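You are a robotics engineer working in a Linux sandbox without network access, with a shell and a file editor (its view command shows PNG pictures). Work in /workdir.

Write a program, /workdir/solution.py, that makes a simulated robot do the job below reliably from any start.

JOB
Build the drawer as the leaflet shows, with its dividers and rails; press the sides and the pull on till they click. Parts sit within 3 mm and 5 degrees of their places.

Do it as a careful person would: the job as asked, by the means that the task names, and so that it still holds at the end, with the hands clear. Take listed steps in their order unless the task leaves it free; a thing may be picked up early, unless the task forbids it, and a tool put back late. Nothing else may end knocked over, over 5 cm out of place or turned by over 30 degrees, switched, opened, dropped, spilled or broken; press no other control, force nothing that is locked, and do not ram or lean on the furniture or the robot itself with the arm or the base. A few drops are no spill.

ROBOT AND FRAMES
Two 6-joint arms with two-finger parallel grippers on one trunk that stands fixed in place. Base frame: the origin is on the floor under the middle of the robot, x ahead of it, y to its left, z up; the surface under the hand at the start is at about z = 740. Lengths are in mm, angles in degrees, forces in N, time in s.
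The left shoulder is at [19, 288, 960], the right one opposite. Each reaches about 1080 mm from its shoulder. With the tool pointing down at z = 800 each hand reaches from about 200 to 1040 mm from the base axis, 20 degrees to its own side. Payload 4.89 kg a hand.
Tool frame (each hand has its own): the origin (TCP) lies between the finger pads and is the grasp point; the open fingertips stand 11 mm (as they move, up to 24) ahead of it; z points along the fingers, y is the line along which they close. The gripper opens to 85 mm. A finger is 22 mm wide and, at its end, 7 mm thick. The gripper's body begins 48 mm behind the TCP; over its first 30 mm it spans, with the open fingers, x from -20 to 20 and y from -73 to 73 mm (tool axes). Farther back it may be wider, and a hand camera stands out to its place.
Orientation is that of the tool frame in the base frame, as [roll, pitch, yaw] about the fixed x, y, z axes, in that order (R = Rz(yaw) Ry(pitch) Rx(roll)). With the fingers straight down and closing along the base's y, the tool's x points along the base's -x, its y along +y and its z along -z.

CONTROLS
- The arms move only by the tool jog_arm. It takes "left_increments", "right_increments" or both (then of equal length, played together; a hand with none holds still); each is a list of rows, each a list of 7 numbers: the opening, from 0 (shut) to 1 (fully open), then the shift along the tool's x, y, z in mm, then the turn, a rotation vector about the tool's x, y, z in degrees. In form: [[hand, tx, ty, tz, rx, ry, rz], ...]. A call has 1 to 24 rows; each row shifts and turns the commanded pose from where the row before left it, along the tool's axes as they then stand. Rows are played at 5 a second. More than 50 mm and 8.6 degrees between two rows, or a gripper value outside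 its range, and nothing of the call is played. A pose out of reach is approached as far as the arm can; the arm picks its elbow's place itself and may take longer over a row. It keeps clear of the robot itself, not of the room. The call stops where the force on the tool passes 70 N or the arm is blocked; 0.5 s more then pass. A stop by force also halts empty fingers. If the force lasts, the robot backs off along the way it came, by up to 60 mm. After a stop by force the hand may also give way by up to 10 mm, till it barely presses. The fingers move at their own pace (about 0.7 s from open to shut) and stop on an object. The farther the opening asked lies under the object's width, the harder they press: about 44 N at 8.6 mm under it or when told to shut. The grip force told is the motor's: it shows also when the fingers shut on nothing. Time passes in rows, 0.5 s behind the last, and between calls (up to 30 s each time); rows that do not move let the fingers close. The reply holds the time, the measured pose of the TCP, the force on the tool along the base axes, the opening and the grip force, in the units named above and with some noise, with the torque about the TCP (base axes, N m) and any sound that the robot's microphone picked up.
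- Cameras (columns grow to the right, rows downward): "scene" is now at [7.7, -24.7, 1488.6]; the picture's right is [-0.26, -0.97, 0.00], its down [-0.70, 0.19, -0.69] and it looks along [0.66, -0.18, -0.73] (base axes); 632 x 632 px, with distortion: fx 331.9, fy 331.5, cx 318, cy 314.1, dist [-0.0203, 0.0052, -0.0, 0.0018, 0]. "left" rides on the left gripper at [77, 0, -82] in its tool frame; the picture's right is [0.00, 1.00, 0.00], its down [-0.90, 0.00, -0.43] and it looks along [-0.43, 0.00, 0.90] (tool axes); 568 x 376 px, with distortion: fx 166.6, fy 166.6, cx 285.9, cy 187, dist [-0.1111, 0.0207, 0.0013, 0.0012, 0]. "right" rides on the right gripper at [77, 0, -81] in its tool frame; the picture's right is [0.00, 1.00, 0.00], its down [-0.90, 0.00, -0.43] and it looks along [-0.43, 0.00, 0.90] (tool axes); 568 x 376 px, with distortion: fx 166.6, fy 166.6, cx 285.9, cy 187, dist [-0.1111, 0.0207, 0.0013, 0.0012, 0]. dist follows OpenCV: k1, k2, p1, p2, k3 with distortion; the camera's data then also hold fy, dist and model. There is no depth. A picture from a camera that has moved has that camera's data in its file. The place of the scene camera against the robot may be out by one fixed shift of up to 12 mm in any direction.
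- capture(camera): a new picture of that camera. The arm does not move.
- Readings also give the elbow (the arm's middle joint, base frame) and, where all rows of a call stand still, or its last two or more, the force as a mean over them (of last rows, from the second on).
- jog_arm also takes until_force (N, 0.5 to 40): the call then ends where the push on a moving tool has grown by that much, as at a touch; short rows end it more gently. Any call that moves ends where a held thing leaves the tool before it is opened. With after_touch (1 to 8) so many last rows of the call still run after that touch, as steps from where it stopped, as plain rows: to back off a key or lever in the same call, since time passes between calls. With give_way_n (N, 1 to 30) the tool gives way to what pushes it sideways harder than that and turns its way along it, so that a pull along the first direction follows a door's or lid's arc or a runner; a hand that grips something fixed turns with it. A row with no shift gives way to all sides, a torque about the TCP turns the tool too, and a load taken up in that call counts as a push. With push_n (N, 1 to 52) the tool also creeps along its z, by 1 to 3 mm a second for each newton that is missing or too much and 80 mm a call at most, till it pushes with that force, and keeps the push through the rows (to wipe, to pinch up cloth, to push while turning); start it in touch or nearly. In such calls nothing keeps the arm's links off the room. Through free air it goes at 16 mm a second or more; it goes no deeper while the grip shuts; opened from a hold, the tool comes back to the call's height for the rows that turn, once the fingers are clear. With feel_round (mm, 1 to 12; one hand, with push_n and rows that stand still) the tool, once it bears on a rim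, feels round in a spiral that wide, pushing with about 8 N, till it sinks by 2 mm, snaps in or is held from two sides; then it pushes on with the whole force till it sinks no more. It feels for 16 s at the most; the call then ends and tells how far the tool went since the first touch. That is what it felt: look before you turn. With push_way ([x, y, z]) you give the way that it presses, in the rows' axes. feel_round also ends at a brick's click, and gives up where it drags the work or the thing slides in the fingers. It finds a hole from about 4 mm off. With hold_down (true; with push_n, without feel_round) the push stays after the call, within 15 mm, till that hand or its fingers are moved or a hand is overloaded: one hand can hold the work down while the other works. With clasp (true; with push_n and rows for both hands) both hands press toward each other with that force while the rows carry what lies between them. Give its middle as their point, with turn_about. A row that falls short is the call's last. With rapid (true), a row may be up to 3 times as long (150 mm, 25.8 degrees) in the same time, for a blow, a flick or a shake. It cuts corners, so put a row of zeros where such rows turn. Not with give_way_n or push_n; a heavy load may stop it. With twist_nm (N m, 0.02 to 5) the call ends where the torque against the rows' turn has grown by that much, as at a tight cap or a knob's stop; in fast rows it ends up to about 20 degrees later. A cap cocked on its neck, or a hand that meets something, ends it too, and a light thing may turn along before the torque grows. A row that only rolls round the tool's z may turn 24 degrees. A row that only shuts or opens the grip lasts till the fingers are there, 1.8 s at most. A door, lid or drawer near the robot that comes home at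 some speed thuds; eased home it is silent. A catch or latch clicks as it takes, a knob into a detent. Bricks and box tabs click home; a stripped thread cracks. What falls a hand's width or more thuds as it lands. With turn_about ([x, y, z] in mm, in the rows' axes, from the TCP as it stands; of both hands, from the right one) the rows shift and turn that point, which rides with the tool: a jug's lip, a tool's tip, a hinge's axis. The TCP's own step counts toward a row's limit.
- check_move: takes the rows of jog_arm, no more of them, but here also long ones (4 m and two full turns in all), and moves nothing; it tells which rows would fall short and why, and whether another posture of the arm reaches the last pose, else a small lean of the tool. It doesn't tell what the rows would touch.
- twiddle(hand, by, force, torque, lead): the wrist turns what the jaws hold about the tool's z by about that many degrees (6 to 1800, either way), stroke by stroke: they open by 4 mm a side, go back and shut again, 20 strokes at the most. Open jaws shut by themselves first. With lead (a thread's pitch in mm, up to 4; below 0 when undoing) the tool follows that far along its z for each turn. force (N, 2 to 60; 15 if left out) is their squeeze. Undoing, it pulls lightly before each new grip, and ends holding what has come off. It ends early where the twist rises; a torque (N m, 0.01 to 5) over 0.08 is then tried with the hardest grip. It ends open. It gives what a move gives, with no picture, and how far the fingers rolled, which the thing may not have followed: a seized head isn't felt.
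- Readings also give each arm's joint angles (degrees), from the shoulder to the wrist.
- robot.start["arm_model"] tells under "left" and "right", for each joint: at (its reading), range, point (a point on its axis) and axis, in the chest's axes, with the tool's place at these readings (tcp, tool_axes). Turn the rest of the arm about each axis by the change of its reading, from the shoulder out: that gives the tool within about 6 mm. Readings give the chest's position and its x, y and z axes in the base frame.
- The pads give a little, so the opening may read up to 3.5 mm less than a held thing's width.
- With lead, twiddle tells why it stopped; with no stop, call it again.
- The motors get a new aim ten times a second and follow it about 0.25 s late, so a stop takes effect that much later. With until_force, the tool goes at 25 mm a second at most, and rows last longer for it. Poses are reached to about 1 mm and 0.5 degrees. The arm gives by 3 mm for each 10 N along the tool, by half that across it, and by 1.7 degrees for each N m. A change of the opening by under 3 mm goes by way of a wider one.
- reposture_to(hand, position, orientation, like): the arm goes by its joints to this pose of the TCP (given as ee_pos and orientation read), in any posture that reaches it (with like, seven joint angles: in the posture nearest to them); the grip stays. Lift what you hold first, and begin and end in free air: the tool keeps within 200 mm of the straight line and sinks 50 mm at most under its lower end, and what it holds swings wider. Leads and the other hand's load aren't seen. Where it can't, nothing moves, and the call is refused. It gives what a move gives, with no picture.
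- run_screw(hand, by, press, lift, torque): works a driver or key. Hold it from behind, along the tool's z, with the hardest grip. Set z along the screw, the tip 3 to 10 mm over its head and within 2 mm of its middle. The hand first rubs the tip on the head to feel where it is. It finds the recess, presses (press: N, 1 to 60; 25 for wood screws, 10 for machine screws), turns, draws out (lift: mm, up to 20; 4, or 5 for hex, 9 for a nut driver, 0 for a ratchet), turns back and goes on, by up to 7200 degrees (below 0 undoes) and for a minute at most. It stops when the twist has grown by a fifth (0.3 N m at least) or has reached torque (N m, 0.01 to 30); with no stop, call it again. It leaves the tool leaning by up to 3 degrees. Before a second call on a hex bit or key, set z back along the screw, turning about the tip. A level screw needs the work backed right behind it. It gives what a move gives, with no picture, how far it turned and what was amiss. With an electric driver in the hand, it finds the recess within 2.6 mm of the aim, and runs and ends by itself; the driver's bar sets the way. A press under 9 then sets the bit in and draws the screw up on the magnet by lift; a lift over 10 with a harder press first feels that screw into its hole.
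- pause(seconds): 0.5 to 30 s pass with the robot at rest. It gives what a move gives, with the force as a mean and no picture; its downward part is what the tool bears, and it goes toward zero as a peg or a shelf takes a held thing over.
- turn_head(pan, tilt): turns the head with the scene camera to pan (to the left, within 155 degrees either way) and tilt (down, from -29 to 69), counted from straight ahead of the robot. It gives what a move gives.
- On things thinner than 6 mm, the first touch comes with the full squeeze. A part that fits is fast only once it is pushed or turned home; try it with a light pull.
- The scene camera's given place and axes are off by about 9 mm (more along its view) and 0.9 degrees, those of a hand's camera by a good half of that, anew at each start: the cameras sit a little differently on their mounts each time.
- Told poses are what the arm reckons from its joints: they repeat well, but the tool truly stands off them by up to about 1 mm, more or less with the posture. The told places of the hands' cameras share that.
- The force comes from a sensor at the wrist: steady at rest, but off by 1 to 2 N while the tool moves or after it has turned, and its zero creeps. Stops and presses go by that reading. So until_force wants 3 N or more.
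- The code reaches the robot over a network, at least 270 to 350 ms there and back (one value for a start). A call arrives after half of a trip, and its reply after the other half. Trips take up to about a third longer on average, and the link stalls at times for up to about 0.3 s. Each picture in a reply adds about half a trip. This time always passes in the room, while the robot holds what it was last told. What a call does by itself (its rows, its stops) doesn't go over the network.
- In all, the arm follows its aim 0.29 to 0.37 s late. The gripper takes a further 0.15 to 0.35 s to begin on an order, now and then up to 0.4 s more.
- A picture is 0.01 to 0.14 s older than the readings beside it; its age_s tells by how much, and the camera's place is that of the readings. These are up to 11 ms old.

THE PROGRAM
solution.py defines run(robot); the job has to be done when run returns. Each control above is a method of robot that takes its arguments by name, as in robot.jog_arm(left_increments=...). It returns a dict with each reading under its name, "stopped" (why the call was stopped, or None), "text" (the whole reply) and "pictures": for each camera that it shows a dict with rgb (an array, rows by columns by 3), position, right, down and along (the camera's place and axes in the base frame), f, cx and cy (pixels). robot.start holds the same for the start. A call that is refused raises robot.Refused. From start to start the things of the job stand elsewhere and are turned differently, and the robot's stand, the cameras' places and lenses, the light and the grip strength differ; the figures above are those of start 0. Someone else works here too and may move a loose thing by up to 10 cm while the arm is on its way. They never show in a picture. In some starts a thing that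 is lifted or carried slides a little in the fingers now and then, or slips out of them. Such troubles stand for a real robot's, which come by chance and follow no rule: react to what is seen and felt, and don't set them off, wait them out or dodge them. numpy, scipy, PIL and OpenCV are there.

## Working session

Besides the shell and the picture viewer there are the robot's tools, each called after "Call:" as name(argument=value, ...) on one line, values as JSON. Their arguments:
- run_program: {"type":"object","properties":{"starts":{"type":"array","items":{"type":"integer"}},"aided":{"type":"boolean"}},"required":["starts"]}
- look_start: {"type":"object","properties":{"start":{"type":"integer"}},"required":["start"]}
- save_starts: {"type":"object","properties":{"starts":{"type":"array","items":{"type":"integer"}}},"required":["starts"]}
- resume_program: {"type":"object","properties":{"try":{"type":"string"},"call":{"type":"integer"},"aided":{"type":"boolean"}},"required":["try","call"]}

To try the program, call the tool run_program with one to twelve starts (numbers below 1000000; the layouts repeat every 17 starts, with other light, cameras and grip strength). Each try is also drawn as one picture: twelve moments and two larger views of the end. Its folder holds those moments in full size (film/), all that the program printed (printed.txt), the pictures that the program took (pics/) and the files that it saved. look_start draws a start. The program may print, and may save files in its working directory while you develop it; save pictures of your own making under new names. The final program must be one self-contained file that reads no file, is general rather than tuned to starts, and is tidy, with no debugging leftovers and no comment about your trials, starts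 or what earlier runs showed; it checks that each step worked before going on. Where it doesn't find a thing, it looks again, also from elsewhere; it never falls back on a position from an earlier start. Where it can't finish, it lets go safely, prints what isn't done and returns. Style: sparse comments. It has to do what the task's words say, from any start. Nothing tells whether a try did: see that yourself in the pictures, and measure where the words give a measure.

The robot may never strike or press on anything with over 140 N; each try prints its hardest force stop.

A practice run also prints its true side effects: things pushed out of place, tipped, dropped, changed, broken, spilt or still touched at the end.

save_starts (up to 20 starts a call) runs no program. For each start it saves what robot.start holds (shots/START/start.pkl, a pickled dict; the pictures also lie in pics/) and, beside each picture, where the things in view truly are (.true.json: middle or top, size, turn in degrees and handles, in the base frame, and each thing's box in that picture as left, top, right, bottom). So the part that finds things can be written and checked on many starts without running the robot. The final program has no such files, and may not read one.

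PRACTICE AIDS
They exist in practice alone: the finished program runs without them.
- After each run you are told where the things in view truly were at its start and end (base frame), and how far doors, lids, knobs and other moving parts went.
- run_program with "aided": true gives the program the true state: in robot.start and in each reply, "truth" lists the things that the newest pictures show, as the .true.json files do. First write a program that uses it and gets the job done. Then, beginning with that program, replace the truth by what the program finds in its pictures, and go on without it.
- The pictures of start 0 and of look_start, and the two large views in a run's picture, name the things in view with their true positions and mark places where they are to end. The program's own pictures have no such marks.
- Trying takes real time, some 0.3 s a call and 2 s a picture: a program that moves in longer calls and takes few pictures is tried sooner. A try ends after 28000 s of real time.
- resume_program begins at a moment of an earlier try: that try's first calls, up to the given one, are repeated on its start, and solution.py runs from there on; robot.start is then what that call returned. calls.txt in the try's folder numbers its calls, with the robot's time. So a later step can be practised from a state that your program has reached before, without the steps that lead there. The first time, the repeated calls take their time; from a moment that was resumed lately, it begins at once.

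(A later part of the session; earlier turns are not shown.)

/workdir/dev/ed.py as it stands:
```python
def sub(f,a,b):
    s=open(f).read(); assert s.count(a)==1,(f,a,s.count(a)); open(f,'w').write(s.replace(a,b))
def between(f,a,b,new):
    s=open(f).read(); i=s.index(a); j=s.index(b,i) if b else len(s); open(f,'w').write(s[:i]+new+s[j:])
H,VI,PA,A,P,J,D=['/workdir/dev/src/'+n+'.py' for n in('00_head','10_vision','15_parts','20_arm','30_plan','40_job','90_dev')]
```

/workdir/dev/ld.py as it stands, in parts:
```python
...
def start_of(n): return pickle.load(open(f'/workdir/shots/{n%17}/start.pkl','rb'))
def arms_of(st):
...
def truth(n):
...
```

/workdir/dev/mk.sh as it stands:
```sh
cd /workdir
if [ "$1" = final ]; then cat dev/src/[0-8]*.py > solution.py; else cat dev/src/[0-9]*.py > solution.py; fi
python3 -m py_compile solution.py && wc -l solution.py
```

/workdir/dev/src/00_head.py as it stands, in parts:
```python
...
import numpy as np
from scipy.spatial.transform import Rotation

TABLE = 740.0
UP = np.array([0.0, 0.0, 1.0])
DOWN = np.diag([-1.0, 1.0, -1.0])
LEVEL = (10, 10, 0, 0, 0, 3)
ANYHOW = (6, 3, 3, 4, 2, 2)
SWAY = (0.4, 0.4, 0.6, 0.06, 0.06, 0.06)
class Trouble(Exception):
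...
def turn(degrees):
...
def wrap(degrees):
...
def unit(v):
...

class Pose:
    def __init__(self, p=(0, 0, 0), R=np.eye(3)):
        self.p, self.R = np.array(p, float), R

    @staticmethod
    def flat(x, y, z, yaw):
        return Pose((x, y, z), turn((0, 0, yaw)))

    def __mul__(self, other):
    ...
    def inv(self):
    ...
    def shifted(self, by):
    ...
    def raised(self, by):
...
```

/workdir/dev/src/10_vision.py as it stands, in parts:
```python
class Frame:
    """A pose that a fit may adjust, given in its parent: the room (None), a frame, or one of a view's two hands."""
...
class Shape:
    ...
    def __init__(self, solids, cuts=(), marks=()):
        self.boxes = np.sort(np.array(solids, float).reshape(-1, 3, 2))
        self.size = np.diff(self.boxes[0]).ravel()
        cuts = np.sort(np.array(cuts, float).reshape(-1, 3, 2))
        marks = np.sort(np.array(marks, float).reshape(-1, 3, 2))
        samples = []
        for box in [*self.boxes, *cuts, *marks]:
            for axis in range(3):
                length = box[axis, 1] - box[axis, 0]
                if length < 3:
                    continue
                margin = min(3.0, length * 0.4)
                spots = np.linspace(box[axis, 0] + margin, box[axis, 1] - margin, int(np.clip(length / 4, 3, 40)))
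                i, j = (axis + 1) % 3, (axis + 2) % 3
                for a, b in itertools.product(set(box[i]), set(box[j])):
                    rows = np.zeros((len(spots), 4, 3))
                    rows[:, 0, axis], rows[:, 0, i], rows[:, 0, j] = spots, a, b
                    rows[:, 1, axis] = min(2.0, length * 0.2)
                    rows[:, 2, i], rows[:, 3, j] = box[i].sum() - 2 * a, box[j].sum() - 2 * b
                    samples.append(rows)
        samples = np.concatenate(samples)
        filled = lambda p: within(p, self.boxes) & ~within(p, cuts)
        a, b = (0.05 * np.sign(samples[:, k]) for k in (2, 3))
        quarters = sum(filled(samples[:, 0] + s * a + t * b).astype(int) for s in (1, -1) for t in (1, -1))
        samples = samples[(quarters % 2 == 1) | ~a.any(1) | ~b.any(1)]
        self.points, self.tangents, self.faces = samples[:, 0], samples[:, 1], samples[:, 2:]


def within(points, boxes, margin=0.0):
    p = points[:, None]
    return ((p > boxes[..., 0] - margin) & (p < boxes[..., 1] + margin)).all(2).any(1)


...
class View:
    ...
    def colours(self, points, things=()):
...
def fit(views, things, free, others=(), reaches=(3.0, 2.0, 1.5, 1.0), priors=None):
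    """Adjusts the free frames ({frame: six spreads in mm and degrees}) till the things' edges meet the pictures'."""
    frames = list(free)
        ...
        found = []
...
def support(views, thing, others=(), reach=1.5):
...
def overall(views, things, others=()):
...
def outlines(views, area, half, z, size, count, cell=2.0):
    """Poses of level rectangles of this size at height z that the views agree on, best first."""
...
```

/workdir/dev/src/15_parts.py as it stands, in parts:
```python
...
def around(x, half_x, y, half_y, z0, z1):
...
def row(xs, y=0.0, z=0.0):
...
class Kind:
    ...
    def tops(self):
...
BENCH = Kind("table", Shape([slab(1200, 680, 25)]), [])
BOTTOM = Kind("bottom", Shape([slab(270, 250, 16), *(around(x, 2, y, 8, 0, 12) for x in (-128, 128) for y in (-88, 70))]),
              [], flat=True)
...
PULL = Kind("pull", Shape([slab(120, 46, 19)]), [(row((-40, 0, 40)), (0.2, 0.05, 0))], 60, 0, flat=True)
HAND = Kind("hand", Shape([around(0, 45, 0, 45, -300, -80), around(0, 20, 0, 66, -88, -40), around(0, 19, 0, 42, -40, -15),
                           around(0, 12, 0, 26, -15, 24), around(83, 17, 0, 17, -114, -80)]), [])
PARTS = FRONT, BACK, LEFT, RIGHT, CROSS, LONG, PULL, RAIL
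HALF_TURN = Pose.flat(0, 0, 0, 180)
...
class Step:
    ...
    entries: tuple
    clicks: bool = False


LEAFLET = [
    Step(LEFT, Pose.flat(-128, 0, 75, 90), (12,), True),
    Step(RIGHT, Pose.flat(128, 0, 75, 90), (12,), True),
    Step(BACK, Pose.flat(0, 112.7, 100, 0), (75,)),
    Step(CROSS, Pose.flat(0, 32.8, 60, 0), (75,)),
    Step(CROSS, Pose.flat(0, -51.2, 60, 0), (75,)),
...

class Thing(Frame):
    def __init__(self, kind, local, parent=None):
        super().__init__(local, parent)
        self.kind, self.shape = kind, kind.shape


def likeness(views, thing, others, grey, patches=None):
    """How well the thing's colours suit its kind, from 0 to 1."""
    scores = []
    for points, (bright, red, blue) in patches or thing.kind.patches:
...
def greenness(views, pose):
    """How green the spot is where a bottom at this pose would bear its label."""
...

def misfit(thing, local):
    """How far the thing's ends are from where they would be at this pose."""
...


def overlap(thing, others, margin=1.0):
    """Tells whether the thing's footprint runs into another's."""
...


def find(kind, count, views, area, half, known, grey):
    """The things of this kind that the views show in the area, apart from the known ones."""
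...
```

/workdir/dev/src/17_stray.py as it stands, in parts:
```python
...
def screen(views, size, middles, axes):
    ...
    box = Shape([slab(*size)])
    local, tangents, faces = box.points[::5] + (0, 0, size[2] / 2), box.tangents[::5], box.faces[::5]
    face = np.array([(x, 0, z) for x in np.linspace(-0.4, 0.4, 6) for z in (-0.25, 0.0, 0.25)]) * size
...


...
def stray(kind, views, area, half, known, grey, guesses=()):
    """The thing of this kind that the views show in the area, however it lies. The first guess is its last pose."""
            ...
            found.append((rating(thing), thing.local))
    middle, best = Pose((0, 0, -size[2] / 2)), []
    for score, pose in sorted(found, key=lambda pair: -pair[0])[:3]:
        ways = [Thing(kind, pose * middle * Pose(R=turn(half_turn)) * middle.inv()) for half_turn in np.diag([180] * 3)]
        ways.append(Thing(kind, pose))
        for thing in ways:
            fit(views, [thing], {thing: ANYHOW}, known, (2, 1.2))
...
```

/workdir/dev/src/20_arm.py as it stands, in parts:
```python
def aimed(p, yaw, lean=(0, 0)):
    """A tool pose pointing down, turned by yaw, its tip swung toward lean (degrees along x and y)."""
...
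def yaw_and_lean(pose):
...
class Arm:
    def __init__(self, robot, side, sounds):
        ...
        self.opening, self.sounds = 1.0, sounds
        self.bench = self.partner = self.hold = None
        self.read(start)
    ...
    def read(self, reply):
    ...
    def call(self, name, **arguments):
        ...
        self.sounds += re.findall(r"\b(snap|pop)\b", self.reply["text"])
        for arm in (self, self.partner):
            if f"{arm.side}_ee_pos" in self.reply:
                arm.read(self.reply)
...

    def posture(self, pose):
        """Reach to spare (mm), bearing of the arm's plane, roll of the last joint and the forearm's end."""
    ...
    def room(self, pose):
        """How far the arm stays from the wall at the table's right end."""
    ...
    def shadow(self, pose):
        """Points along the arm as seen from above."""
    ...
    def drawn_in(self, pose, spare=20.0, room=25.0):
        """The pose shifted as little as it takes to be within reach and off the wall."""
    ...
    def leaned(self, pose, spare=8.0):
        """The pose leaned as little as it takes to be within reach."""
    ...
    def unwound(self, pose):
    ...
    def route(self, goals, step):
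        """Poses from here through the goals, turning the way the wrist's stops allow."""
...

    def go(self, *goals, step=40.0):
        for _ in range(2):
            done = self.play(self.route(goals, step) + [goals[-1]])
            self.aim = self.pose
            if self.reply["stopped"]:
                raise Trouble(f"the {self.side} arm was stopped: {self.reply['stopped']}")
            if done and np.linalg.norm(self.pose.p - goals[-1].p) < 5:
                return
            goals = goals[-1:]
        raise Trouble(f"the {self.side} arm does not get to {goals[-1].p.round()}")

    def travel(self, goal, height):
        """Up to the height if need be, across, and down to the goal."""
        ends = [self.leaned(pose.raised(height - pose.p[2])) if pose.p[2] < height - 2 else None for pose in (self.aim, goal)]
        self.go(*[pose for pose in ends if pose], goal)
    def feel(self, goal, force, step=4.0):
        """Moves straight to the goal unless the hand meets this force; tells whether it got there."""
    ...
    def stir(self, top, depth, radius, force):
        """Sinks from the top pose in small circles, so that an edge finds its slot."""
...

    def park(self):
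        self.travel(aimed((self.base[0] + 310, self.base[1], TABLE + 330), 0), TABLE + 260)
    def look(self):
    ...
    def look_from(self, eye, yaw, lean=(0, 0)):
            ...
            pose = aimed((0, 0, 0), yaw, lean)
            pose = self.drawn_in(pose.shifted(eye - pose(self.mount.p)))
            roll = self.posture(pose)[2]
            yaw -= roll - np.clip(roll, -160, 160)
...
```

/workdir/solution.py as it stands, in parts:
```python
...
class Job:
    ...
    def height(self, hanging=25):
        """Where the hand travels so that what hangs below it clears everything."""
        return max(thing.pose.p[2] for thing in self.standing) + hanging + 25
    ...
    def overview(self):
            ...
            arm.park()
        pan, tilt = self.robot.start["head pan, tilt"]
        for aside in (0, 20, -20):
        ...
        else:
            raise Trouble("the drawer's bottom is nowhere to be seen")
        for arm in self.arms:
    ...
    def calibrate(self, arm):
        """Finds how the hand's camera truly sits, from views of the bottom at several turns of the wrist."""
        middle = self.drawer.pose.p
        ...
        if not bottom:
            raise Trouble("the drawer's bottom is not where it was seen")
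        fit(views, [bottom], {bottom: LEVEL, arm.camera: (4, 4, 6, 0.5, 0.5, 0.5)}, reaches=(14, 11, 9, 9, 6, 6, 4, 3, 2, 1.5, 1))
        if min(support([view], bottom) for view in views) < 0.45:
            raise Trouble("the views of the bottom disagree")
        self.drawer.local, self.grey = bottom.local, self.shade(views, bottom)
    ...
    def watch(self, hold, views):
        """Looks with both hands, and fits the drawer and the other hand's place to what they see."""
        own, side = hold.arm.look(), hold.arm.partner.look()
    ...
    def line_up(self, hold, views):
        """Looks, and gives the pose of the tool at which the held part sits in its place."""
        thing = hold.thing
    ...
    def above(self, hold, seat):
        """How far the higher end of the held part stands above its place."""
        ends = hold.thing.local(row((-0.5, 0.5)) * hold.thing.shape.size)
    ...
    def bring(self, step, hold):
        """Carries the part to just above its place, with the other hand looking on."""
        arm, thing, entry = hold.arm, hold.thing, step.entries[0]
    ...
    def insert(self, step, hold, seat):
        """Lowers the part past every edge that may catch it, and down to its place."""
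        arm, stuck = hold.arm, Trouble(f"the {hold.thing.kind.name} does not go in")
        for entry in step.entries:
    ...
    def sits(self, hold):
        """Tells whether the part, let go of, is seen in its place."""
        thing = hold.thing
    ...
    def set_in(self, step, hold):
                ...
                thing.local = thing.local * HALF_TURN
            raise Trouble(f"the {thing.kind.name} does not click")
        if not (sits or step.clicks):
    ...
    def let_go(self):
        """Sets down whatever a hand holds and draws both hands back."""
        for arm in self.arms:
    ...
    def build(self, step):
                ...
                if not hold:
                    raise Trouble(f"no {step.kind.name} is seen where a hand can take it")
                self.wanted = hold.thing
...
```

View /workdir/view/a.png

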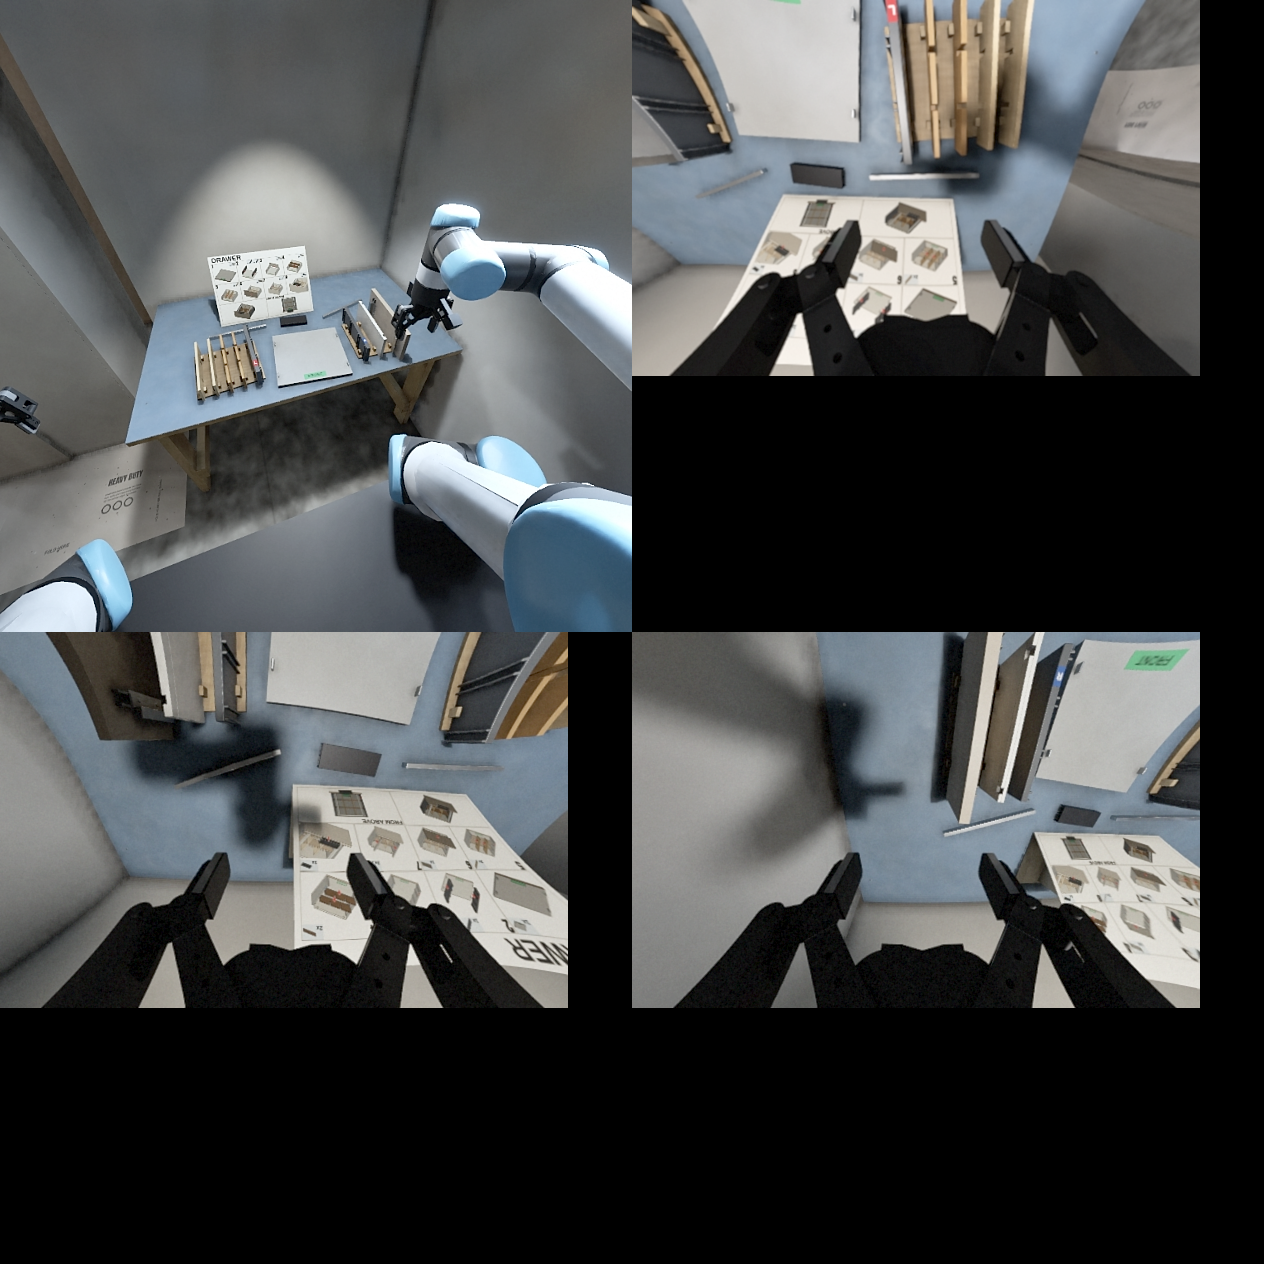

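```bash
cd /workdir; cp -r dev/src dev/src_016; cat > dev/src/30_plan.py <<'E'


@functools.cache
def gripper_points(gap):
    """Points filling the hand, its fingers and its camera, in the tool's frame."""
    boxes = [around(83, 17, 0, 17, -114, -80), around(0, 42, 0, 42, -100, -80), around(0, 20, 0, 24, -80, -48)]
    tip = min(57.15 * np.sqrt(1 - (gap / 114.3 - 0.087) ** 2) - 32.1, 24)
    levels = -88, -66, -22, -15, tip - 12, tip
    widths = 68, max(66, gap / 2 + 31), gap / 2 + 30, gap / 2 + 13, gap / 2 + 13, gap / 2 + 8
    for z, side in itertools.product({*levels, *np.arange(-84, tip, 4)}, (1, -1)):
        half_x = 11 if z > -15 else 19
        boxes.append((-half_x, half_x, side * gap / 2, side * np.interp(z, levels, widths), z, z))
    spots = lambda a, b: np.linspace(a, b, int(np.ceil(abs(b - a) / 8)) + 1)
    grids = [np.meshgrid(*[spots(*ends) for ends in np.reshape(box, (3, 2))]) for box in boxes]
    return np.concatenate([np.stack(grid, -1).reshape(-1, 3) for grid in grids])


def touches(tool, gap, things, margin=3.0):
    points = tool(gripper_points(gap))
    return points[:, 2].min() < TABLE + 1 or any(
        within(thing.pose.inv()(points), thing.shape.boxes, margin).any() for thing in things)


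def clamped(kind, pose):
    """A part's pose in the tool's frame as the shut pads leave it: centred and, unless it is squat, flat against them."""
    size, across = kind.shape.size, 1 + np.argmax(np.abs(pose.R[1, 1:]))
    x, y = unit(pose.R[:, 0] * [1, 0, 1]), np.array([0.0, np.sign(pose.R[1, across]), 0.0])
    if size[across] > size[3 - across]:
        y = unit(pose.R[:, across] - x * (x @ pose.R[:, across]))
    R = np.stack([x, y, np.cross(x, y)] if across == 1 else [x, np.cross(y, x), y], 1)
    return Pose(pose(kind.shape.middle) * [1, 0, 1] - R @ kind.shape.middle, R)


@dataclass(eq=False)
class Hold:
    """grip: the tool in the part's frame. place: where the part goes, in the drawer or, to be handed over, in the room."""
    arm: Arm
    thing: Thing
    grip: Pose
    place: Pose
    gap: float
    origin: Pose = None

    @property
    def width(self):
        return self.thing.shape.size[1 + np.argmax(np.abs(self.grip.R[1:, 1]))]


def grips(kind, mount, slack, face=0, pitch_step=8):
    """Ways to take a part from this face as (cost, the tool in the part's frame, opening), the handiest first."""
    top, width, height = kind.shape.face(face)
    flat = kind.flat or face
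    rolls = [roll for roll in (0, 8, -8, 16, -16) if roll == 0 or flat and width * abs(roll) < 40 * height]
    result = []
    for way, offset, pitch, roll, (depth, play, tight) in itertools.product(
            (0, 180), np.arange(-slack, slack + 1, 10), range(-32, 33, pitch_step), rolls,
            ((20, 20, 0.0), (14, 16, 1.0), (9, 13, 2.5))):
        gap = min(width + play, 85)
        grip = Pose((offset, 0, -depth), turn((roll, 0, 0)) @ turn((0, pitch, 0)) @ turn((0, 0, way)) @ DOWN) * backed(12)
        if flat:
            lowest = min(grip(gripper_points(opening))[:, 2].min() for opening in (width, gap))
            grip = grip.raised(min(height / 4, 3) - height - lowest)
        x, _, z = grip.inv()((kind.mark * (1 if way else -1), 0, 0)) - mount.p
        blind = np.degrees(np.arctan2(x, z)) > 20
        cost = 2.0 * abs(offset) / (slack + 1) + 0.12 * abs(pitch) + 0.4 * abs(roll) + 3 * blind + tight
        result.append((cost, top * grip, gap))
    for cost, grip, gap in sorted(result, key=lambda way: way[0]) if width < 78 else ():
        shut = clamped(kind, grip.inv()).inv()(gripper_points(width + 3))
        if not (within(shut, kind.shape.boxes[:1]).any() or within(shut, kind.shape.boxes[1:], 3).any()):
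            yield cost, grip, gap


def direct(step, things, arms, drawer, others):
    """The handiest hold by which one arm can both take an upright thing and set it in its place."""
    kind, best = step.kind, (np.inf, [])
    things = [thing for thing in things if uppermost(thing) == 0]
    for cost, grip, gap in grips(kind, arms[0].mount, kind.slack):
        if cost >= best[0]:
            break
        held = clamped(kind, grip.inv()).inv()
        for arm, thing, place in itertools.product(arms, things, step.places):
            take, put = thing.pose * grip, drawer.pose * place * held
            total = cost + sum(arm.strain(pose) for pose in (take, take.raised(50), put, put.raised(step.entries[0] + 30)))
            if total < best[0]:
                total += 0.003 * abs(arm.unwound(take)[3] - arm.unwound(put)[3])
                if total < best[0] and not any(touches(tool, gap, without(others, thing)) for tool in (take, put)):
                    best = total, [Hold(arm, thing, grip, place, gap)]
    return best[1]


def meeting(holds, spot):
    """The part's pose at which both hands can hold it, each leaning in from its own side, or None."""
    left, right = sorted(holds, key=lambda hold: hold.arm.side)
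    for one, two in (holds, holds[::-1]):
        if within((one.grip.inv() * two.grip)(gripper_points(two.gap)), HAND.shape.boxes, 5).any():
            return None
    y = unit(left.grip((0, 0, -200)) - right.grip((0, 0, -200)))
    x = unit(np.cross(left.grip.R[:, 2] + right.grip.R[:, 2], y) + 1e-9)
    between = Pose((left.grip.p + right.grip.p) / 2, np.stack([x, y, np.cross(x, y)], 1))
    for yaw in (0, 20, -20):
        pose = Pose.flat(*spot, yaw) * between.inv()
        tools = [(hold.arm, pose * hold.grip * backed(by)) for hold in holds for by in (0, 110)]
        if all(arm.strain(tool) < 1 and tool.R[2, 2] < -0.5 for arm, tool in tools):
            return pose
    return None


def relay(step, things, arms, drawer, others, spot):
    """The handiest two holds by which one arm takes a thing and the other, handed it, sets it in its place."""
    kind, pairs = step.kind, []

    def ways(arm, thing, pose, place, rise, *choice):
        for cost, grip, gap in grips(kind, arm.mount, *choice, pitch_step=16):
            tool = pose * grip
            cost += arm.strain(tool) + arm.strain(tool.raised(rise))
            if cost < 12 and not touches(tool, gap, without(others, thing)):
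                yield cost, Hold(arm, thing, grip, place, gap), grip.p, grip((0, 0, -200))

    for arm, thing in itertools.product(arms, things):
        firsts = list(ways(arm, thing, thing.pose, None, 50, kind.slack or 40, uppermost(thing)))
        seconds = [way for place in step.places if firsts
                   for way in ways(arm.partner, thing, drawer.pose * place, place, step.entries[0] + 30, kind.slack)]
        if seconds:
            apart = [cdist([way[k] for way in firsts], [way[k] for way in seconds]) for k in (2, 3)]
            pairs += [(firsts[i][0] + seconds[j][0], firsts[i][1], seconds[j][1])
                      for i, j in np.argwhere((apart[0] > 45) & (apart[1] > 190))]
    for _, *holds in sorted(pairs, key=lambda pair: pair[0])[:5000]:
        holds[0].place = meeting(holds, spot)
        if holds[0].place:
            return holds
    return []


def lookout(arm, worker, tool, part, others):
    """Where the idle hand best stands to see the face of a part that the worker's tool holds at this pose."""
    target, busy, best = part((0, 0, -30)), worker.shadow(tool), (np.inf, None)
    for bearing, way, (far, high, lean) in itertools.product(
            range(0, 360, 10), (90, -90), ((270, 190, 15), (320, 220, 15), (380, 230, 22))):
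        out = turn((0, 0, bearing))[:, 0]
        pose = aimed((0, 0, 0), bearing + way, -lean * out[:2])
        pose = pose.shifted(target + far * out + high * UP - pose(arm.mount.p))
        apart = np.linalg.norm(arm.shadow(pose)[:, None] - busy, axis=2).min()
        cost = arm.strain(pose) + far / 100 + 4 * (out @ part.R[:, 0]) ** 4 + 60 / max(apart - 170, 1e-3)
        if cost < best[0] and not touches(pose, 85, others, 30):
            best = cost, pose
    if not best[1]:
        raise Trouble(f"the {arm.side} hand finds no place to look on from")
    return best[1]
E
python3 - <<'E'
exec(open('/workdir/dev/ed.py').read())
S='/workdir/dev/src/17_stray.py'
sub(H,"from scipy.spatial.transform import Rotation","from scipy.spatial.distance import cdist\nfrom scipy.spatial.transform import Rotation")
sub(H,"ANYHOW = (6","UPRIGHT = (4, 4, 0, 0, 0, 1.5)\nLYING = (4, 0, 4, 0, 1.5, 0)\nANYHOW = (6")
sub(H,"class Pose:","def without(things, thing):\n    return [other for other in things if other is not thing]\n\n\nclass Pose:")
s=open(H).read().rstrip('\n')+'\n'; open(H,'w').write(s)
sub(VI,"        self.size = np.diff(self.boxes[0]).ravel()\n","        self.size, self.middle = np.diff(self.boxes[0]).ravel(), self.boxes[0].mean(1)\n")
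sub(VI,"""samples[:, 0], samples[:, 1], samples[:, 2:]
""","""samples[:, 0], samples[:, 1], samples[:, 2:]

    def face(self, roll):
        \"\"\"The frame of the long face that is turned so far from the top, with the box's width and height below it.\"\"\"
        width, height = self.size[[2, 1] if roll % 180 else [1, 2]]
        return Pose(self.middle, turn((roll, 0, 0))) * Pose((0, 0, height / 2)), width, height
""")
sub(PA,"""    clicks: bool = False
""","""    clicks: bool = False

    @property
    def places(self):
        return [self.place, self.place * HALF_TURN] if self.kind.either_way else [self.place]
""")
sub(PA,"""class Thing(Frame):
    def __init__(self, kind, local, parent=None):
        super().__init__(local, parent)
        self.kind, self.shape = kind, kind.shape
""","""class Thing(Frame):
    def __init__(self, kind, local, parent=None, freedom=UPRIGHT):
        super().__init__(local, parent)
        self.kind, self.shape, self.freedom, self.lost = kind, kind.shape, freedom, False


def uppermost(thing):
    return max((0, 90, 180, 270), key=lambda roll: (thing.pose.R @ turn((roll, 0, 0)))[2, 2])
""")
between(PA,"def misfit(","def overlap",'''def misfit(shape, one, two):
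    """How far the ends of a shape's box lie apart at two poses."""
    ends = np.concatenate([row((-0.5, 0.5), 0, z) for z in (0, -0.5)]) * shape.size
    return np.linalg.norm(one(ends) - two(ends), axis=1).max()


''')
sub(S,"""    middle, best = Pose((0, 0, -size[2] / 2)), []""","""    middle, best = Pose(box.middle), []""")
sub(S,"""        ways = [Thing(kind, pose * middle * Pose(R=turn(half_turn)) * middle.inv()) for half_turn in np.diag([180] * 3)]
        ways.append(Thing(kind, pose))
""","""        ways = [Thing(kind, pose * middle * Pose(R=turn(half_turn)) * middle.inv(), freedom=ANYHOW)
                for half_turn in np.eye(4, 3) * 180]
""")
sub(S,"box.points[::5] + (0, 0, size[2] / 2)","box.points[::5] - box.middle")
s=open(S).read()+'''

def settled(thing, views, known):
    """The same thing lying level on the table, with the same face up."""
    face = uppermost(thing)
    top, _, height = thing.shape.face(face)
    level = Pose.flat(*thing.pose(thing.shape.middle)[:2], TABLE + height, thing.pose.yaw)
    thing = Thing(thing.kind, level * top.inv(), freedom=LYING if face % 180 else UPRIGHT)
    fit(views, [thing], {thing: thing.freedom}, known, (2, 1.2))
    return thing


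def seek(kind, views, area, half, known, grey, guesses=()):
    """The likeliest thing of this kind in the area, or None; resting level goes before leaning."""
    options = [(0.06, thing) for thing in find(kind, 1, views, area, half, known, grey)]
    thing = stray(kind, views, area, half, known, grey, guesses)
    if thing:
        options += [(0.0, thing), (0.04, settled(thing, views, known))]
    return max(options, key=lambda pair: pair[0] + support(views, pair[1], known), default=(0, None))[1]
'''
open(S,'w').write(s)
sub(A,"def aimed(p,","\n\ndef backed(by):\n    return Pose((0, 0, -by))\n\n\ndef aimed(p,")
sub(A,'''        self.sounds += re.findall(r"\\b(snap|pop)\\b", self.reply["text"])''','''        self.sounds.update(re.findall(r"\\b(snap|pop)\\b", self.reply["text"]))''')
between(A,"        for arm in (self, self.partner):\n            if arm.hold","    def posture",'''        self.dropped = "left the tool" in (self.reply.get("stopped") or "")
        for arm in (self, self.partner):
            if arm.hold and (self.dropped or arm.gap < arm.hold.width / 2):
                self.aim, thing = self.pose, arm.unload()
                thing.lost = True
                raise Trouble(f"the {thing.kind.name} slipped out of the fingers")

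    def unload(self):
        thing, self.hold = self.hold.thing, None
        thing.local, thing.parent, thing.freedom = self.pose * thing.local, None, ANYHOW
        return thing

''')
sub(A,"self.bench = self.partner = self.hold = None","self.bench = self.partner = self.hold = self.reply = self.dropped = None")
between(A,"    def go(self","    def travel",'''    def go(self, *goals, step=40.0):
        for _ in range(3):
            done = self.play(self.route(goals, step) + [goals[-1]])
            self.aim = self.pose
            if self.dropped:
                continue
            if self.reply["stopped"]:
                raise Trouble(f"the {self.side} arm was stopped: {self.reply['stopped']}")
            if done and np.linalg.norm(self.pose.p - goals[-1].p) < 5:
                return
            goals = goals[-1:]
        raise Trouble(f"the {self.side} arm does not get to {goals[-1].p.round()}")

''')
sub(A,'''    def park(self):''','''    def close_on(self, hold):
        """Shuts the fingers; opens them again and says so if they find nothing of the part's width."""
        self.grip(0, 7)
        if abs(self.gap - hold.width + 1) > 3.5:
            self.grip(hold.gap)
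            return False
        return True

    def load(self, hold, pose):
        self.hold, thing = hold, hold.thing
        thing.local, thing.parent = clamped(thing.kind, self.pose.inv() * pose), Frame.HOLDING

    def park(self):''')
sub(A,'''            pose = self.drawn_in(pose.shifted(eye - pose(self.mount.p)))
''','''            pose = pose.shifted(eye - pose(self.mount.p))
            _, y, z = self.bench.pose.inv()(pose.p)
            over_leaflet = max(-y - 50 - 0.65 * z, 0) * (z < 300)
            pose = self.drawn_in(pose.shifted(self.bench.pose.R[:, 1] * over_leaflet))
''')
E
cat > dev/src/40_job.py <<'E'


class Job:
    def __init__(self, robot):
        self.robot, self.sounds = robot, set()
        self.arms = left, right = [Arm(robot, side, self.sounds) for side in ("left", "right")]
        left.partner, right.partner = right, left
        self.active = right
        self.bench = self.drawer = self.grey = self.post = None
        self.loose, self.built, self.racked = [], [], []
        self.todo = list(LEAFLET)
        self.dice = np.random.default_rng(0)

    @property
    def assembly(self):
        return [self.drawer, *self.built]

    @property
    def standing(self):
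        return self.assembly + [thing for thing in self.loose if thing.parent is None]

    def height(self, hanging=25):
        """Where the hand travels so that what hangs below it clears everything."""
        return max(thing.pose(thing.shape.points)[:, 2].max() for thing in self.standing) + hanging + 25

    def use(self, arm):
        if self.active is not arm:
            self.active.park()
        self.active = arm

    def missing(self, thing, complaint="is not where it was seen"):
        thing.lost = True
        return Trouble(f"the {thing.kind.name} {complaint}")

    # Finding things

    def find_bottom(self, views, area, half, cell):
        for pose in outlines(views[:1], area, half, BOTTOM.tops[0], BOTTOM.shape.size, 6, cell):
            ways = [pose * Pose.flat(0, 0, 0, yaw) for yaw in (0, 90, 180, 270)]
            scores = [greenness(views, way) for way in ways]
            if max(scores) > 0.08:
                return Thing(BOTTOM, ways[np.argmax(scores)])
        return None

    def overview(self):
        """Finds the table and the drawer's bottom with the head's camera."""
        for arm in self.arms:
            arm.park()
        pan, tilt = self.robot.start["head pan, tilt"]
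        for aside in (0, 20, -20):
            self.robot.turn_head(pan=pan + aside, tilt=tilt)
            view = View(self.robot.capture(camera="scene")["pictures"]["scene"])
            ahead = view.pose.p + view.pose.R[:, 2] * (TABLE - view.pose.p[2]) / view.pose.R[2, 2]
            pose = outlines([view], Pose(ahead), (800, 800), TABLE, BENCH.shape.size, 1, 14.0)[0]
            self.bench = Thing(BENCH, pose if pose.R[:, 1] @ pose.p < 0 else pose * HALF_TURN)
            fit([view], [self.bench], {self.bench: LEVEL}, reaches=(6, 4, 3))
            self.drawer = self.find_bottom([view], self.bench.pose, (500, 340), 5.0)
            if self.drawer:
                for arm in self.arms:
                    arm.bench = self.bench
                return
        raise Trouble("the drawer's bottom is nowhere to be seen")

    def calibrate(self, arm):
        """Finds how the hand's camera truly sits, from views of the bottom at several turns of the wrist."""
        middle, arm.camera.local = self.drawer.pose.p, arm.mount
        bearing = arm.posture(aimed(middle, 0))[1]
        axes = turn((0, 0, bearing))
        views = [arm.look_from(middle + axes @ offset, bearing + roll, axes[:2, 0] * lean) for offset, roll, lean in (
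            ((-30, 0, 340), 0, 0), ((0, 60, 255), -100, 0), ((30, -70, 370), -140, 0), ((-130, 0, 295), 0, 22),
            ((0, -60, 265), 100, 0), ((-40, 70, 370), 140, 0))]
        bottom = self.find_bottom(views, self.drawer.pose, (230, 230), 3.0)
        if not bottom:
            raise self.missing(self.drawer)
        fit(views, [bottom], {bottom: LEVEL, arm.camera: (4, 4, 6, 0.5, 0.5, 0.5)},
            reaches=(14, 11, 9, 9, 6, 6, 4, 3, 2, 1.5, 1))
        if min(support([view], bottom) for view in views) < 0.45:
            raise Trouble("the views of the bottom disagree")
        spots = bottom.pose([(x, y, 0) for x in (-80, 0, 80) for y in (-70, -10, 70)])
        self.drawer.local = bottom.local
        self.grey = np.median(np.concatenate([view.colours(spots) for view in views]), 0) + 4
        return views

    def survey(self, wanted=None):
        """Looks over the whole table for the loose parts: at first as they stand, later for a wanted kind however it lies."""
        views, table = [], (self.bench.pose, (600, 340))
        for arm, side in zip(self.arms, (1, -1)):
            self.use(arm)
            arm.opening = 1.0
            if not wanted:
                views += self.calibrate(arm)
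            for eye in ((130, -60, 350), (260, 230, 370), (440, 130, 380), (330, 0, 330)):
                eye = np.multiply(eye, (side, 1, 1)) + (self.dice.uniform(-50, 50, 3) if wanted else 0)
                views.append(arm.look_from(self.bench.pose(eye), self.bench.pose.yaw - 90))
        self.loose = []
        for kind in PARTS:
            count = sum(step.kind is kind for step in self.todo)
            self.loose += find(kind, count, views, *table, self.standing, self.grey) if count else []
        if not wanted:
            self.racked = [Thing(thing.kind, thing.local) for thing in self.loose if not thing.kind.flat]
        elif not self.candidates(wanted):
            self.loose += filter(None, [seek(wanted, views, *table, self.standing, self.grey)])

    def candidates(self, kind):
        return [thing for thing in self.loose if thing.kind is kind]

    def look_round(self, thing):
        """Views from all round where the thing was last seen, with that spot of the table."""
        spot = Pose((*thing.pose.p[:2], TABLE), self.bench.pose.R)
        arm = min(self.arms, key=lambda arm: np.linalg.norm(arm.base - spot.p))
        self.use(arm)
        arm.opening = 1.0
        eyes = (-150, -60, 300), (-130, 150, 310), (0, 40, 350), (130, 150, 310), (150, -60, 300)
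        return [arm.look_from(spot(eye + self.dice.uniform(-25, 25, 3)), self.bench.pose.yaw - 90) for eye in eyes], spot

    def search(self, thing, step):
        views, spot = self.look_round(thing)
        self.loose.remove(thing)
        guesses = thing.pose, self.drawer.pose * step.place
        self.loose += filter(None, [seek(thing.kind, views, spot, (330, 330), self.standing, self.grey, guesses)])

    def relocate(self):
        """Finds the drawer again by the outlines of its first parts."""
        drawer, (views, spot) = self.drawer, self.look_round(self.drawer)
        before, poses, fits = drawer.pose, [drawer.pose], []
        for part in self.assembly[:3]:
            for pose in outlines(views, spot, (320, 320), part.pose.p[2], part.shape.size, 4):
                poses += [pose * Pose.flat(0, 0, 0, yaw) * part.pose.inv() * before for yaw in (0, 90, 180, 270)]
        for pose in poses:
            if abs(wrap(pose.yaw - before.yaw)) < 50 and np.linalg.norm(pose.p - before.p) < 200:
                drawer.local = pose
                fit(views, self.assembly, {drawer: LEVEL}, reaches=(8, 5, 3, 2, 1.5))
                fits.append((overall(views, self.assembly), drawer.local))
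        score, pose = max(fits, key=lambda pair: pair[0])
        drawer.local, drawer.lost = (pose, False) if score > 0.35 else (before, True)
        if drawer.lost:
            raise self.missing(drawer, "is nowhere to be seen")

    # Taking and setting down

    def confirm(self, thing, views, fresh, least):
        others, before = without(self.standing, thing), thing.pose
        fit(views, [thing], {thing: thing.freedom}, others, reaches=(4, 2.5, 1.5, 1))
        if np.linalg.norm(thing.pose.p - before.p) > 8 or max(support([view], thing, others) for view in fresh) < least:
            raise self.missing(thing)

    def take(self, hold):
        arm, thing = hold.arm, hold.thing
        self.use(arm)
        arm.opening = 1.0
        yaw = yaw_and_lean(thing.pose * hold.grip)[0]
        eyes = [thing.pose.p + turn((0, 0, yaw)) @ (-40, aside, 250) for aside in (-110, 110)]
        views = [arm.look_from(eye, yaw) for eye in sorted(eyes, key=lambda eye: np.linalg.norm(eye - arm.aim.p))]
        self.confirm(thing, views, views, 0.38)
        arm.opening = hold.gap / 85
        arm.travel(thing.pose * hold.grip * backed(50), self.height())
        views.append(arm.look())
        self.confirm(thing, views, views[-1:], 0.22)
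        if not (arm.feel(thing.pose * hold.grip, 10) and arm.close_on(hold)):
            raise self.missing(thing, "did not get between the fingers")
        hold.origin = thing.pose
        arm.load(hold, thing.pose)
        arm.go(arm.aim.raised(48), step=12)

    def locate(self, thing, own, side, others):
        """Fits the held part's pose in the fingers to the views of both hands."""
        before, fits = thing.local, []
        freedom = (3, 1, 3, 2 if thing.kind is PULL else 0.1, 2, 1) if abs(before.R[1, 1]) > 0.7 else (3, 3, 1, 3, 1, 2)
        for slides, pitches in ((range(-4, 13, 4), range(-6, 7, 2)), (range(-8, 21, 4), range(-40, 41, 2))):
            tries = []
            for slide, pitch in itertools.product(slides, pitches):
                thing.local = Pose((0, 0, 12 + slide), turn((0, pitch, 0))) * backed(12) * before
                tries.append((support([side], thing, others, 2.5) - 0.001 * (abs(slide) + 2 * abs(pitch)), thing.local))
            for thing.local in [before] + [local for _, local in sorted(tries, key=lambda pair: -pair[0])[:3]]:
                fit([own, side], [thing], {thing: freedom}, others, (4, 2.5, 1.5, 1))
                fits.append(([support([view], thing, others) for view in (own, side)], thing.local))
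            scores, thing.local = max(fits, key=lambda pair: sum(pair[0]))
            if scores[1] > 0.42:
                break
        if sum(scores) < 0.5:
            thing.local = before
            raise Trouble(f"the {thing.kind.name} cannot be made out in the fingers")

    def hand_over(self, giving, taking):
        giver, taker, thing = giving.arm, taking.arm, giving.thing
        target = lambda: giver.pose * thing.local * taking.grip
        giver.travel(giving.place * thing.local.inv(), self.height(thing.shape.size[2] + 15))
        taker.opening = taking.gap / 85
        for distance in (110, 55):
            taker.go(target() * backed(distance))
            own, side = giver.look(), taker.look()
            side.holder, side.screens = own.hand, [Thing(HAND, Pose(), own.hand)]
            self.locate(thing, own, side, [])
        if not (taker.feel(target(), 10) and taker.close_on(taking)):
            taker.go(taker.aim * backed(110))
            raise Trouble(f"the {taker.side} hand does not get hold of the {thing.kind.name}")
        taker.load(taking, giver.unload().pose)
        giver.grip(giving.gap)
        giver.go(giver.aim * backed(110), step=20)
        self.use(taker)

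    def release(self, hold):
        arm = hold.arm
        arm.play([arm.pose.raised(0.1)])
        arm.unload()
        arm.grip(hold.gap)
        arm.go(arm.aim.raised(50), step=17)

    def free_spot(self, hold):
        """Where on the table the held part can stand, well off everything else."""
        def cost(pose):
            tool, part = pose * hold.grip, Thing(hold.thing.kind, pose)
            strain = hold.arm.strain(tool) + hold.arm.strain(tool.raised(150))
            crowd = sum(overlap(part, self.standing + self.racked, -gap) for gap in (10, 40, 70)) if strain < np.inf else 0
            return strain + 5 * crowd
        return min((self.bench.pose * Pose.flat(x, y, hold.thing.shape.size[2], yaw) for x in range(-460, 461, 40)
                    for y in range(-40, 201, 40) for yaw in (0, 90, 180, 270)), key=cost)

    def put_back(self, hold):
        arm, seat = hold.arm, (hold.origin or self.free_spot(hold)) * hold.grip
        arm.travel(seat.raised(45), self.height(hold.thing.shape.size[2] + 15))
        if arm.feel(seat.raised(21), 10) and not hold.thing.kind.flat:
            arm.stir(seat.raised(21), 9, 1.5, 12)
        arm.feel(seat.raised(-8), 8, 2)
        self.release(hold)
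        hold.thing.lost = True

    def let_go(self):
        """Sets down whatever a hand holds and draws both hands back."""
        arm = self.active = next((arm for arm in self.arms if arm.hold), self.active)
        arm.partner.park()
        if arm.hold:
            self.put_back(arm.hold)
        arm.go(arm.leaned(arm.aim.raised(max(TABLE + 200 - arm.aim.p[2], 5))))

    # Setting a part in

    def watch(self, hold, views):
        """Looks with both hands, and fits the drawer and the other hand's place to what they see."""
        own, side = hold.arm.look(), hold.arm.partner.look()
        side.hand, side.holder, side.screens = self.post, own.hand, [Thing(HAND, Pose(), own.hand)]
        views.append(own)
        free = {self.drawer: LEVEL, self.post: (3, 3, 3, 0.3, 0.3, 0.3), **{view.hand: SWAY for view in views}}
        priors = {self.post: side.tool, **{view.hand: view.tool for view in views}}
        fit([*views, side], self.assembly, free, [hold.thing], reaches=(5, 3, 2, 1.5, 1), priors=priors)
        if overall([own, side], self.assembly, [hold.thing]) < 0.35:
            raise self.missing(self.drawer)
        return own, side

    def line_up(self, hold, views):
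        """Looks, and gives the pose of the tool at which the held part sits in its place."""
        own, side = self.watch(hold, views)
        self.locate(hold.thing, own, side, self.assembly)
        return own.tool * own.hand.local.inv() * self.drawer.pose * hold.place * hold.thing.local.inv()

    def above(self, hold, seat):
        """How far the higher end of the held part stands above its place."""
        ends = hold.thing.local(row((-0.5, 0.5)) * hold.thing.shape.size)
        return (hold.arm.pose(ends) - seat(ends))[:, 2].max()

    def bring(self, step, hold):
        """Carries the part to just above its place, with the other hand looking on."""
        arm, thing, entry = hold.arm, hold.thing, step.entries[0]
        seat = self.drawer.pose * hold.place * thing.local.inv()
        height = self.height(thing.shape.size[2] + 15)
        outward = hold.place.p * [1, 1, 0] @ self.drawer.pose.R.T
        aside = seat.R[:, 1] * -np.sign(seat.R[:, 1] @ outward + 1e-6) * 50
        arm.travel(arm.leaned(seat.shifted(aside + UP * max(height - seat.p[2], entry + 50))), height)
        views = [arm.look()]
        fit(views, self.assembly, {self.drawer: LEVEL}, [thing], reaches=(5, 3, 2, 1.5))
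        if overall(views, self.assembly, [thing]) < 0.3:
            raise self.missing(self.drawer)
        seat = self.drawer.pose * hold.place * thing.local.inv()
        arm.travel(seat.raised(entry + 30), arm.aim.p[2])
        post = lookout(arm.partner, arm, seat, (self.drawer.pose * hold.place).raised(entry), self.standing)
        arm.partner.travel(post, TABLE + 260)
        self.post = Frame(arm.partner.pose)
        arm.go(self.line_up(hold, views).raised(entry + 8))
        return self.line_up(hold, views)

    def insert(self, step, hold, seat):
        """Lowers the part past every edge that may catch it, and down to its place."""
        arm, stuck = hold.arm, Trouble(f"the {hold.thing.kind.name} does not go in")
        for entry in step.entries:
            for radius in (1.2, 1.6, 2.0, 2.5):
                if arm.feel(seat.raised(entry + 2.5), 12):
                    arm.stir(seat.raised(entry + 2.5), 8, radius, 14)
                seat = self.line_up(hold, [])
                if self.above(hold, seat) < entry - 3:
                    break
                arm.go(arm.aim.raised(18), step=9)
                arm.go(seat.raised(entry + 8), step=9)
                seat = self.line_up(hold, [])
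            else:
                raise stuck
        arm.feel(seat.raised(4), 12)
        for force in (10, 15, 20):
            arm.feel(seat.raised(-8), force, 1.5)
            seat = self.line_up(hold, [])
            if "snap" in self.sounds if step.clicks else self.above(hold, seat) < 4:
                return
        if self.above(hold, seat) > 5:
            raise stuck

    def sits(self, hold):
        """Tells whether the part, let go of, is seen in its place."""
        thing = hold.thing
        thing.local, thing.parent = hold.place, self.drawer
        try:
            views = self.watch(hold, [])
            fit(views, [thing], {thing: (1, 1, 3, 0.5, 1, 0.5)}, self.assembly, (4, 2.5, 1.5, 1))
            clear = min(support([view], thing, self.assembly) for view in views) > 0.42
            return clear and misfit(thing.shape, thing.local, hold.place) < 4.5
        finally:
            thing.local, thing.parent = thing.pose, None

    def press(self, thing):
        """Presses on the part's top with shut fingers; tells whether it has clicked."""
        tip = thing.pose((0, 11 if thing.kind is PULL else 0, 0))
        ways = [(arm, arm.leaned(aimed(tip + 44 * UP, thing.pose.yaw + yaw), 20)) for arm in self.arms for yaw in range(0, 360, 90)]
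        ways = [(arm, Pose(tip, tool.R) * backed(24)) for arm, tool in ways]
        arm, tool = min(ways, key=lambda way: way[0].strain(way[1]) + 20 * (1 + way[1].R[2, 2]) + (way[0] is not self.active)
                        + 5 * touches(way[1], 0, without(self.standing, thing)))
        self.use(arm)
        arm.opening = 0.0
        arm.travel(tool.raised(20), self.height())
        self.sounds.discard("snap")
        for force in (20, 35):
            if "snap" not in self.sounds:
                arm.feel(arm.aim.raised(-40), force, 2.0)
        arm.go(arm.leaned(arm.aim.raised(50)))
        return "snap" in self.sounds

    def secure(self):
        """Presses the clicked parts on again if one was heard to come off."""
        if "pop" in self.sounds:
            for thing in self.built:
                if any(step.clicks and step.kind is thing.kind for step in LEAFLET):
                    self.press(thing)
            self.sounds.discard("pop")

    def fasten(self, step, thing, place):
        """Counts a part that is in its place as built, once it has clicked if it should."""
        if step.clicks and "snap" not in self.sounds and not self.press(thing):
            if thing.kind is PULL:
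                thing.local = thing.local * HALF_TURN
            raise Trouble(f"the {thing.kind.name} does not click")
        thing.local, thing.parent = place, self.drawer
        self.loose.remove(thing)
        self.built.append(thing)

    def set_in(self, step, hold):
        self.insert(step, hold, self.bring(step, hold))
        self.release(hold)
        sits = self.sits(hold)
        hold.arm.partner.park()
        if not (sits or step.clicks):
            self.drawer.lost = True
            raise self.missing(hold.thing, "is not seen to sit in its place")
        self.fasten(step, hold.thing, hold.place)

    # The job

    def take_stock(self, step):
        """After a mishap, finds again what was lost; tells whether the step turns out to be done."""
        self.let_go()
        if self.drawer.lost:
            self.relocate()
        for thing in [thing for thing in self.loose if thing.lost]:
            self.search(thing, step)
            for found, place in itertools.product(self.candidates(step.kind), step.places):
                if misfit(found.shape, found.pose, self.drawer.pose * place) < 4.5:
                    self.fasten(step, found, place)
                    return True
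        if not self.candidates(step.kind):
            self.survey(step.kind)
        return False

    def build(self, step):
        for attempt in range(7):
            try:
                if attempt and self.take_stock(step):
                    return
                self.secure()
                scene = step, self.candidates(step.kind), self.arms, self.drawer, self.standing
                holds = direct(*scene) or relay(*scene, (self.bench.pose((0, 170, 0))[0], 0, TABLE + 300))
                if not holds:
                    self.loose = [thing for thing in self.loose if thing.kind is not step.kind]
                    raise Trouble(f"no {step.kind.name} is seen where a hand can take it")
                self.sounds.discard("snap")
                self.take(holds[0])
                if len(holds) > 1:
                    self.hand_over(*holds)
                return self.set_in(step, holds[-1])
            except Trouble as trouble:
                print(trouble)
        raise Trouble(f"the {step.kind.name} does not get into its place")

    def prepare(self):
        for _ in range(4):
            try:
                self.overview()
                return self.survey()
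            except Trouble as trouble:
                print(trouble)
        raise Trouble("the table cannot be made out")

    def work(self):
        self.prepare()
        while self.todo:
            self.build(self.todo[0])
            self.todo.pop(0)
        self.secure()

    def finish(self):
        for _ in range(3):
            try:
                self.let_go()
                return self.active.park()
            except Trouble as trouble:
                print(trouble)


def run(robot):
    job = Job(robot)
    try:
        job.work()
    except Exception as trouble:
        print(trouble)
    job.finish()
    print("Not done: " + ", ".join(step.kind.name for step in job.todo) if job.todo else "The drawer is built.")
E
sh dev/mk.sh final
cat > dev/t4.py <<'E'
exec(open('/workdir/dev/ld.py').read())
BEN={0:(812,-228,0),1:(830,-210,0),2:(820,-210,0),3:(840,-170,0),4:(860,-220,-1),5:(850,-160,1),6:(900,-150,0),7:(895,-205,0),8:(900,-275,0),9:(829,-199,0),10:(835,-226,0),12:(913,-177,0),13:(820,-118,0),14:(856,-157,0),15:(898,-168,0),16:(832,-186,0)}
def setup(n):
    arms=list(arms_of(start_of(n)).values()); T=truth(n); arms[0].partner,arms[1].partner=arms[::-1]
    if n in BEN:
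        for a in arms: a.bench=Thing(BENCH,Pose.flat(*BEN[n][:2],740,BEN[n][2]+90))
    return arms,T,(BEN.get(n,(850,))[0]-170,0,1040)
def say(h):
    top=h.thing.shape.face(uppermost(h.thing) if h.width!=h.thing.shape.size[1] else 0)[0]; g=top.inv()*h.grip
    y,l=yaw_and_lean(g); return '%s%d/%d%s'%(h.arm.side[0],round((g*Pose((0,0,12))).p[0]),round(l[0]),('/r%d'%l[1] if abs(l[1])>1 else '')+{20:'',16:'*',13:'**'}.get(round(h.gap-h.width),'~'))
if __name__=='__main__':
  for n in map(int,sys.argv[1:]) if sys.argv[1:] else range(17):
    arms,T,spot=setup(n); b=T[0]; out=[];t0=time.time()
    for st in LEAFLET:
        L=[t for t in T if t.kind is st.kind and t.parent is None]
        if not L: out.append('??'); continue
        hs=direct(st,L,arms,b,T) or relay(st,L,arms,b,T,spot)
        if not hs: out.append('NONE'); t=L[0]; t.parent=b; t.local=st.place; continue
        out.append('>'.join(map(say,hs))); h=hs[-1]
        h.thing.parent=b; h.thing.local=h.place
    print(n,' '.join(out),round(time.time()-t0))
E
python3 dev/t4.py
```

```text
1463 solution.py
0 r0/0 r0/0 r-20/0 r-20/0 r-20/0 r-20/0 r-20/0 r-10/0 r-10/0 r0/-8/r7 r0/8/r-7* 4
1 r0/0 r0/0 r-20/0 r-20/0 r-20/0 l-20/0 r-20/0 r-10/0 r-10/0 l0/16 r0/-16/r-15** 4
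2 r0/0 r0/0 r-40/0>l40/-32 r-20/0 l-20/0 r-20/0 l-20/0 r-10/0 r-10/0 l20/-8 r0/0 7
3 l0/0 r0/0 r-20/0 r-20/0 l-20/0 l-20/0 l-20/0 r-10/0 r10/0 l10/0 r0/0 3
4 r0/0 r0/0 r-20/0 r-20/0 r-20/0 l-20/0 r-20/8 r-10/0 r-10/0 l50/-32 r0/-8 9
5 r0/0 r0/0 r-20/0 l-20/0 l-20/0 l-20/0 l-20/0 r-10/0 r-10/0 l10/0 r0/0 3
6 l0/0 r0/0 r-20/0 r-20/0 l-20/0 l-20/0 l-20/0 r-10/0 r-20/16 r0/-8/r15* r0/16 16
7 r0/0 r0/0 r-20/0 r-20/0 r-20/0 r-20/0 r-20/8 r-10/0 l10/0 r50/0 r0/-16 4
8 r0/0 r0/0 r-20/0 r-20/0 r-20/0 r-20/0 r-20/0 r-10/0 r-20/0 r-10/0/r8 r0/0 5
9 r0/0 r0/0 r-20/0 r-20/0 r-20/0 r-10/0 r-10/0 r-10/0 r10/0 r-20/8 r0/0 4
10 r0/0 r0/0 r-20/0 r-20/0 r-20/0 r-20/0 l-20/0 r10/0 r10/0 l-10/0 r0/8 4
11 l0/0 l0/0 l-20/0 l-20/0 l-20/0 l-20/0 l-20/0 l-10/32 l10/0 l0/-24 l0/0 4
12 l0/0 r0/0 r-20/0 r-20/0 l-20/0 l-20/0 r-20/8 r-10/0 r-10/0 r50/-32 r0/-8 9
13 l0/0 r0/0 r-20/0 l-20/0 l-20/0 l-20/0 l-20/0 r-10/0 r10/0 l10/0 r0/0/r-8 4
14 l0/0 r0/0 r-20/0 r-20/0 l-20/0 l-20/0 l-20/0 r-10/0 r10/0 l20/-16 r0/16 5
15 l0/0 r0/0 r-20/0 r-20/0 l-20/0 l-20/0 l-70/0 r-10/0 r-10/0 l20/-32 r0/-16/r-7** 9
16 r0/0 r0/16 r-20/0 r-20/0 r-20/0 r-20/0 r-20/0 r-10/0 r10/0 r-10/0 r0/0 4
```

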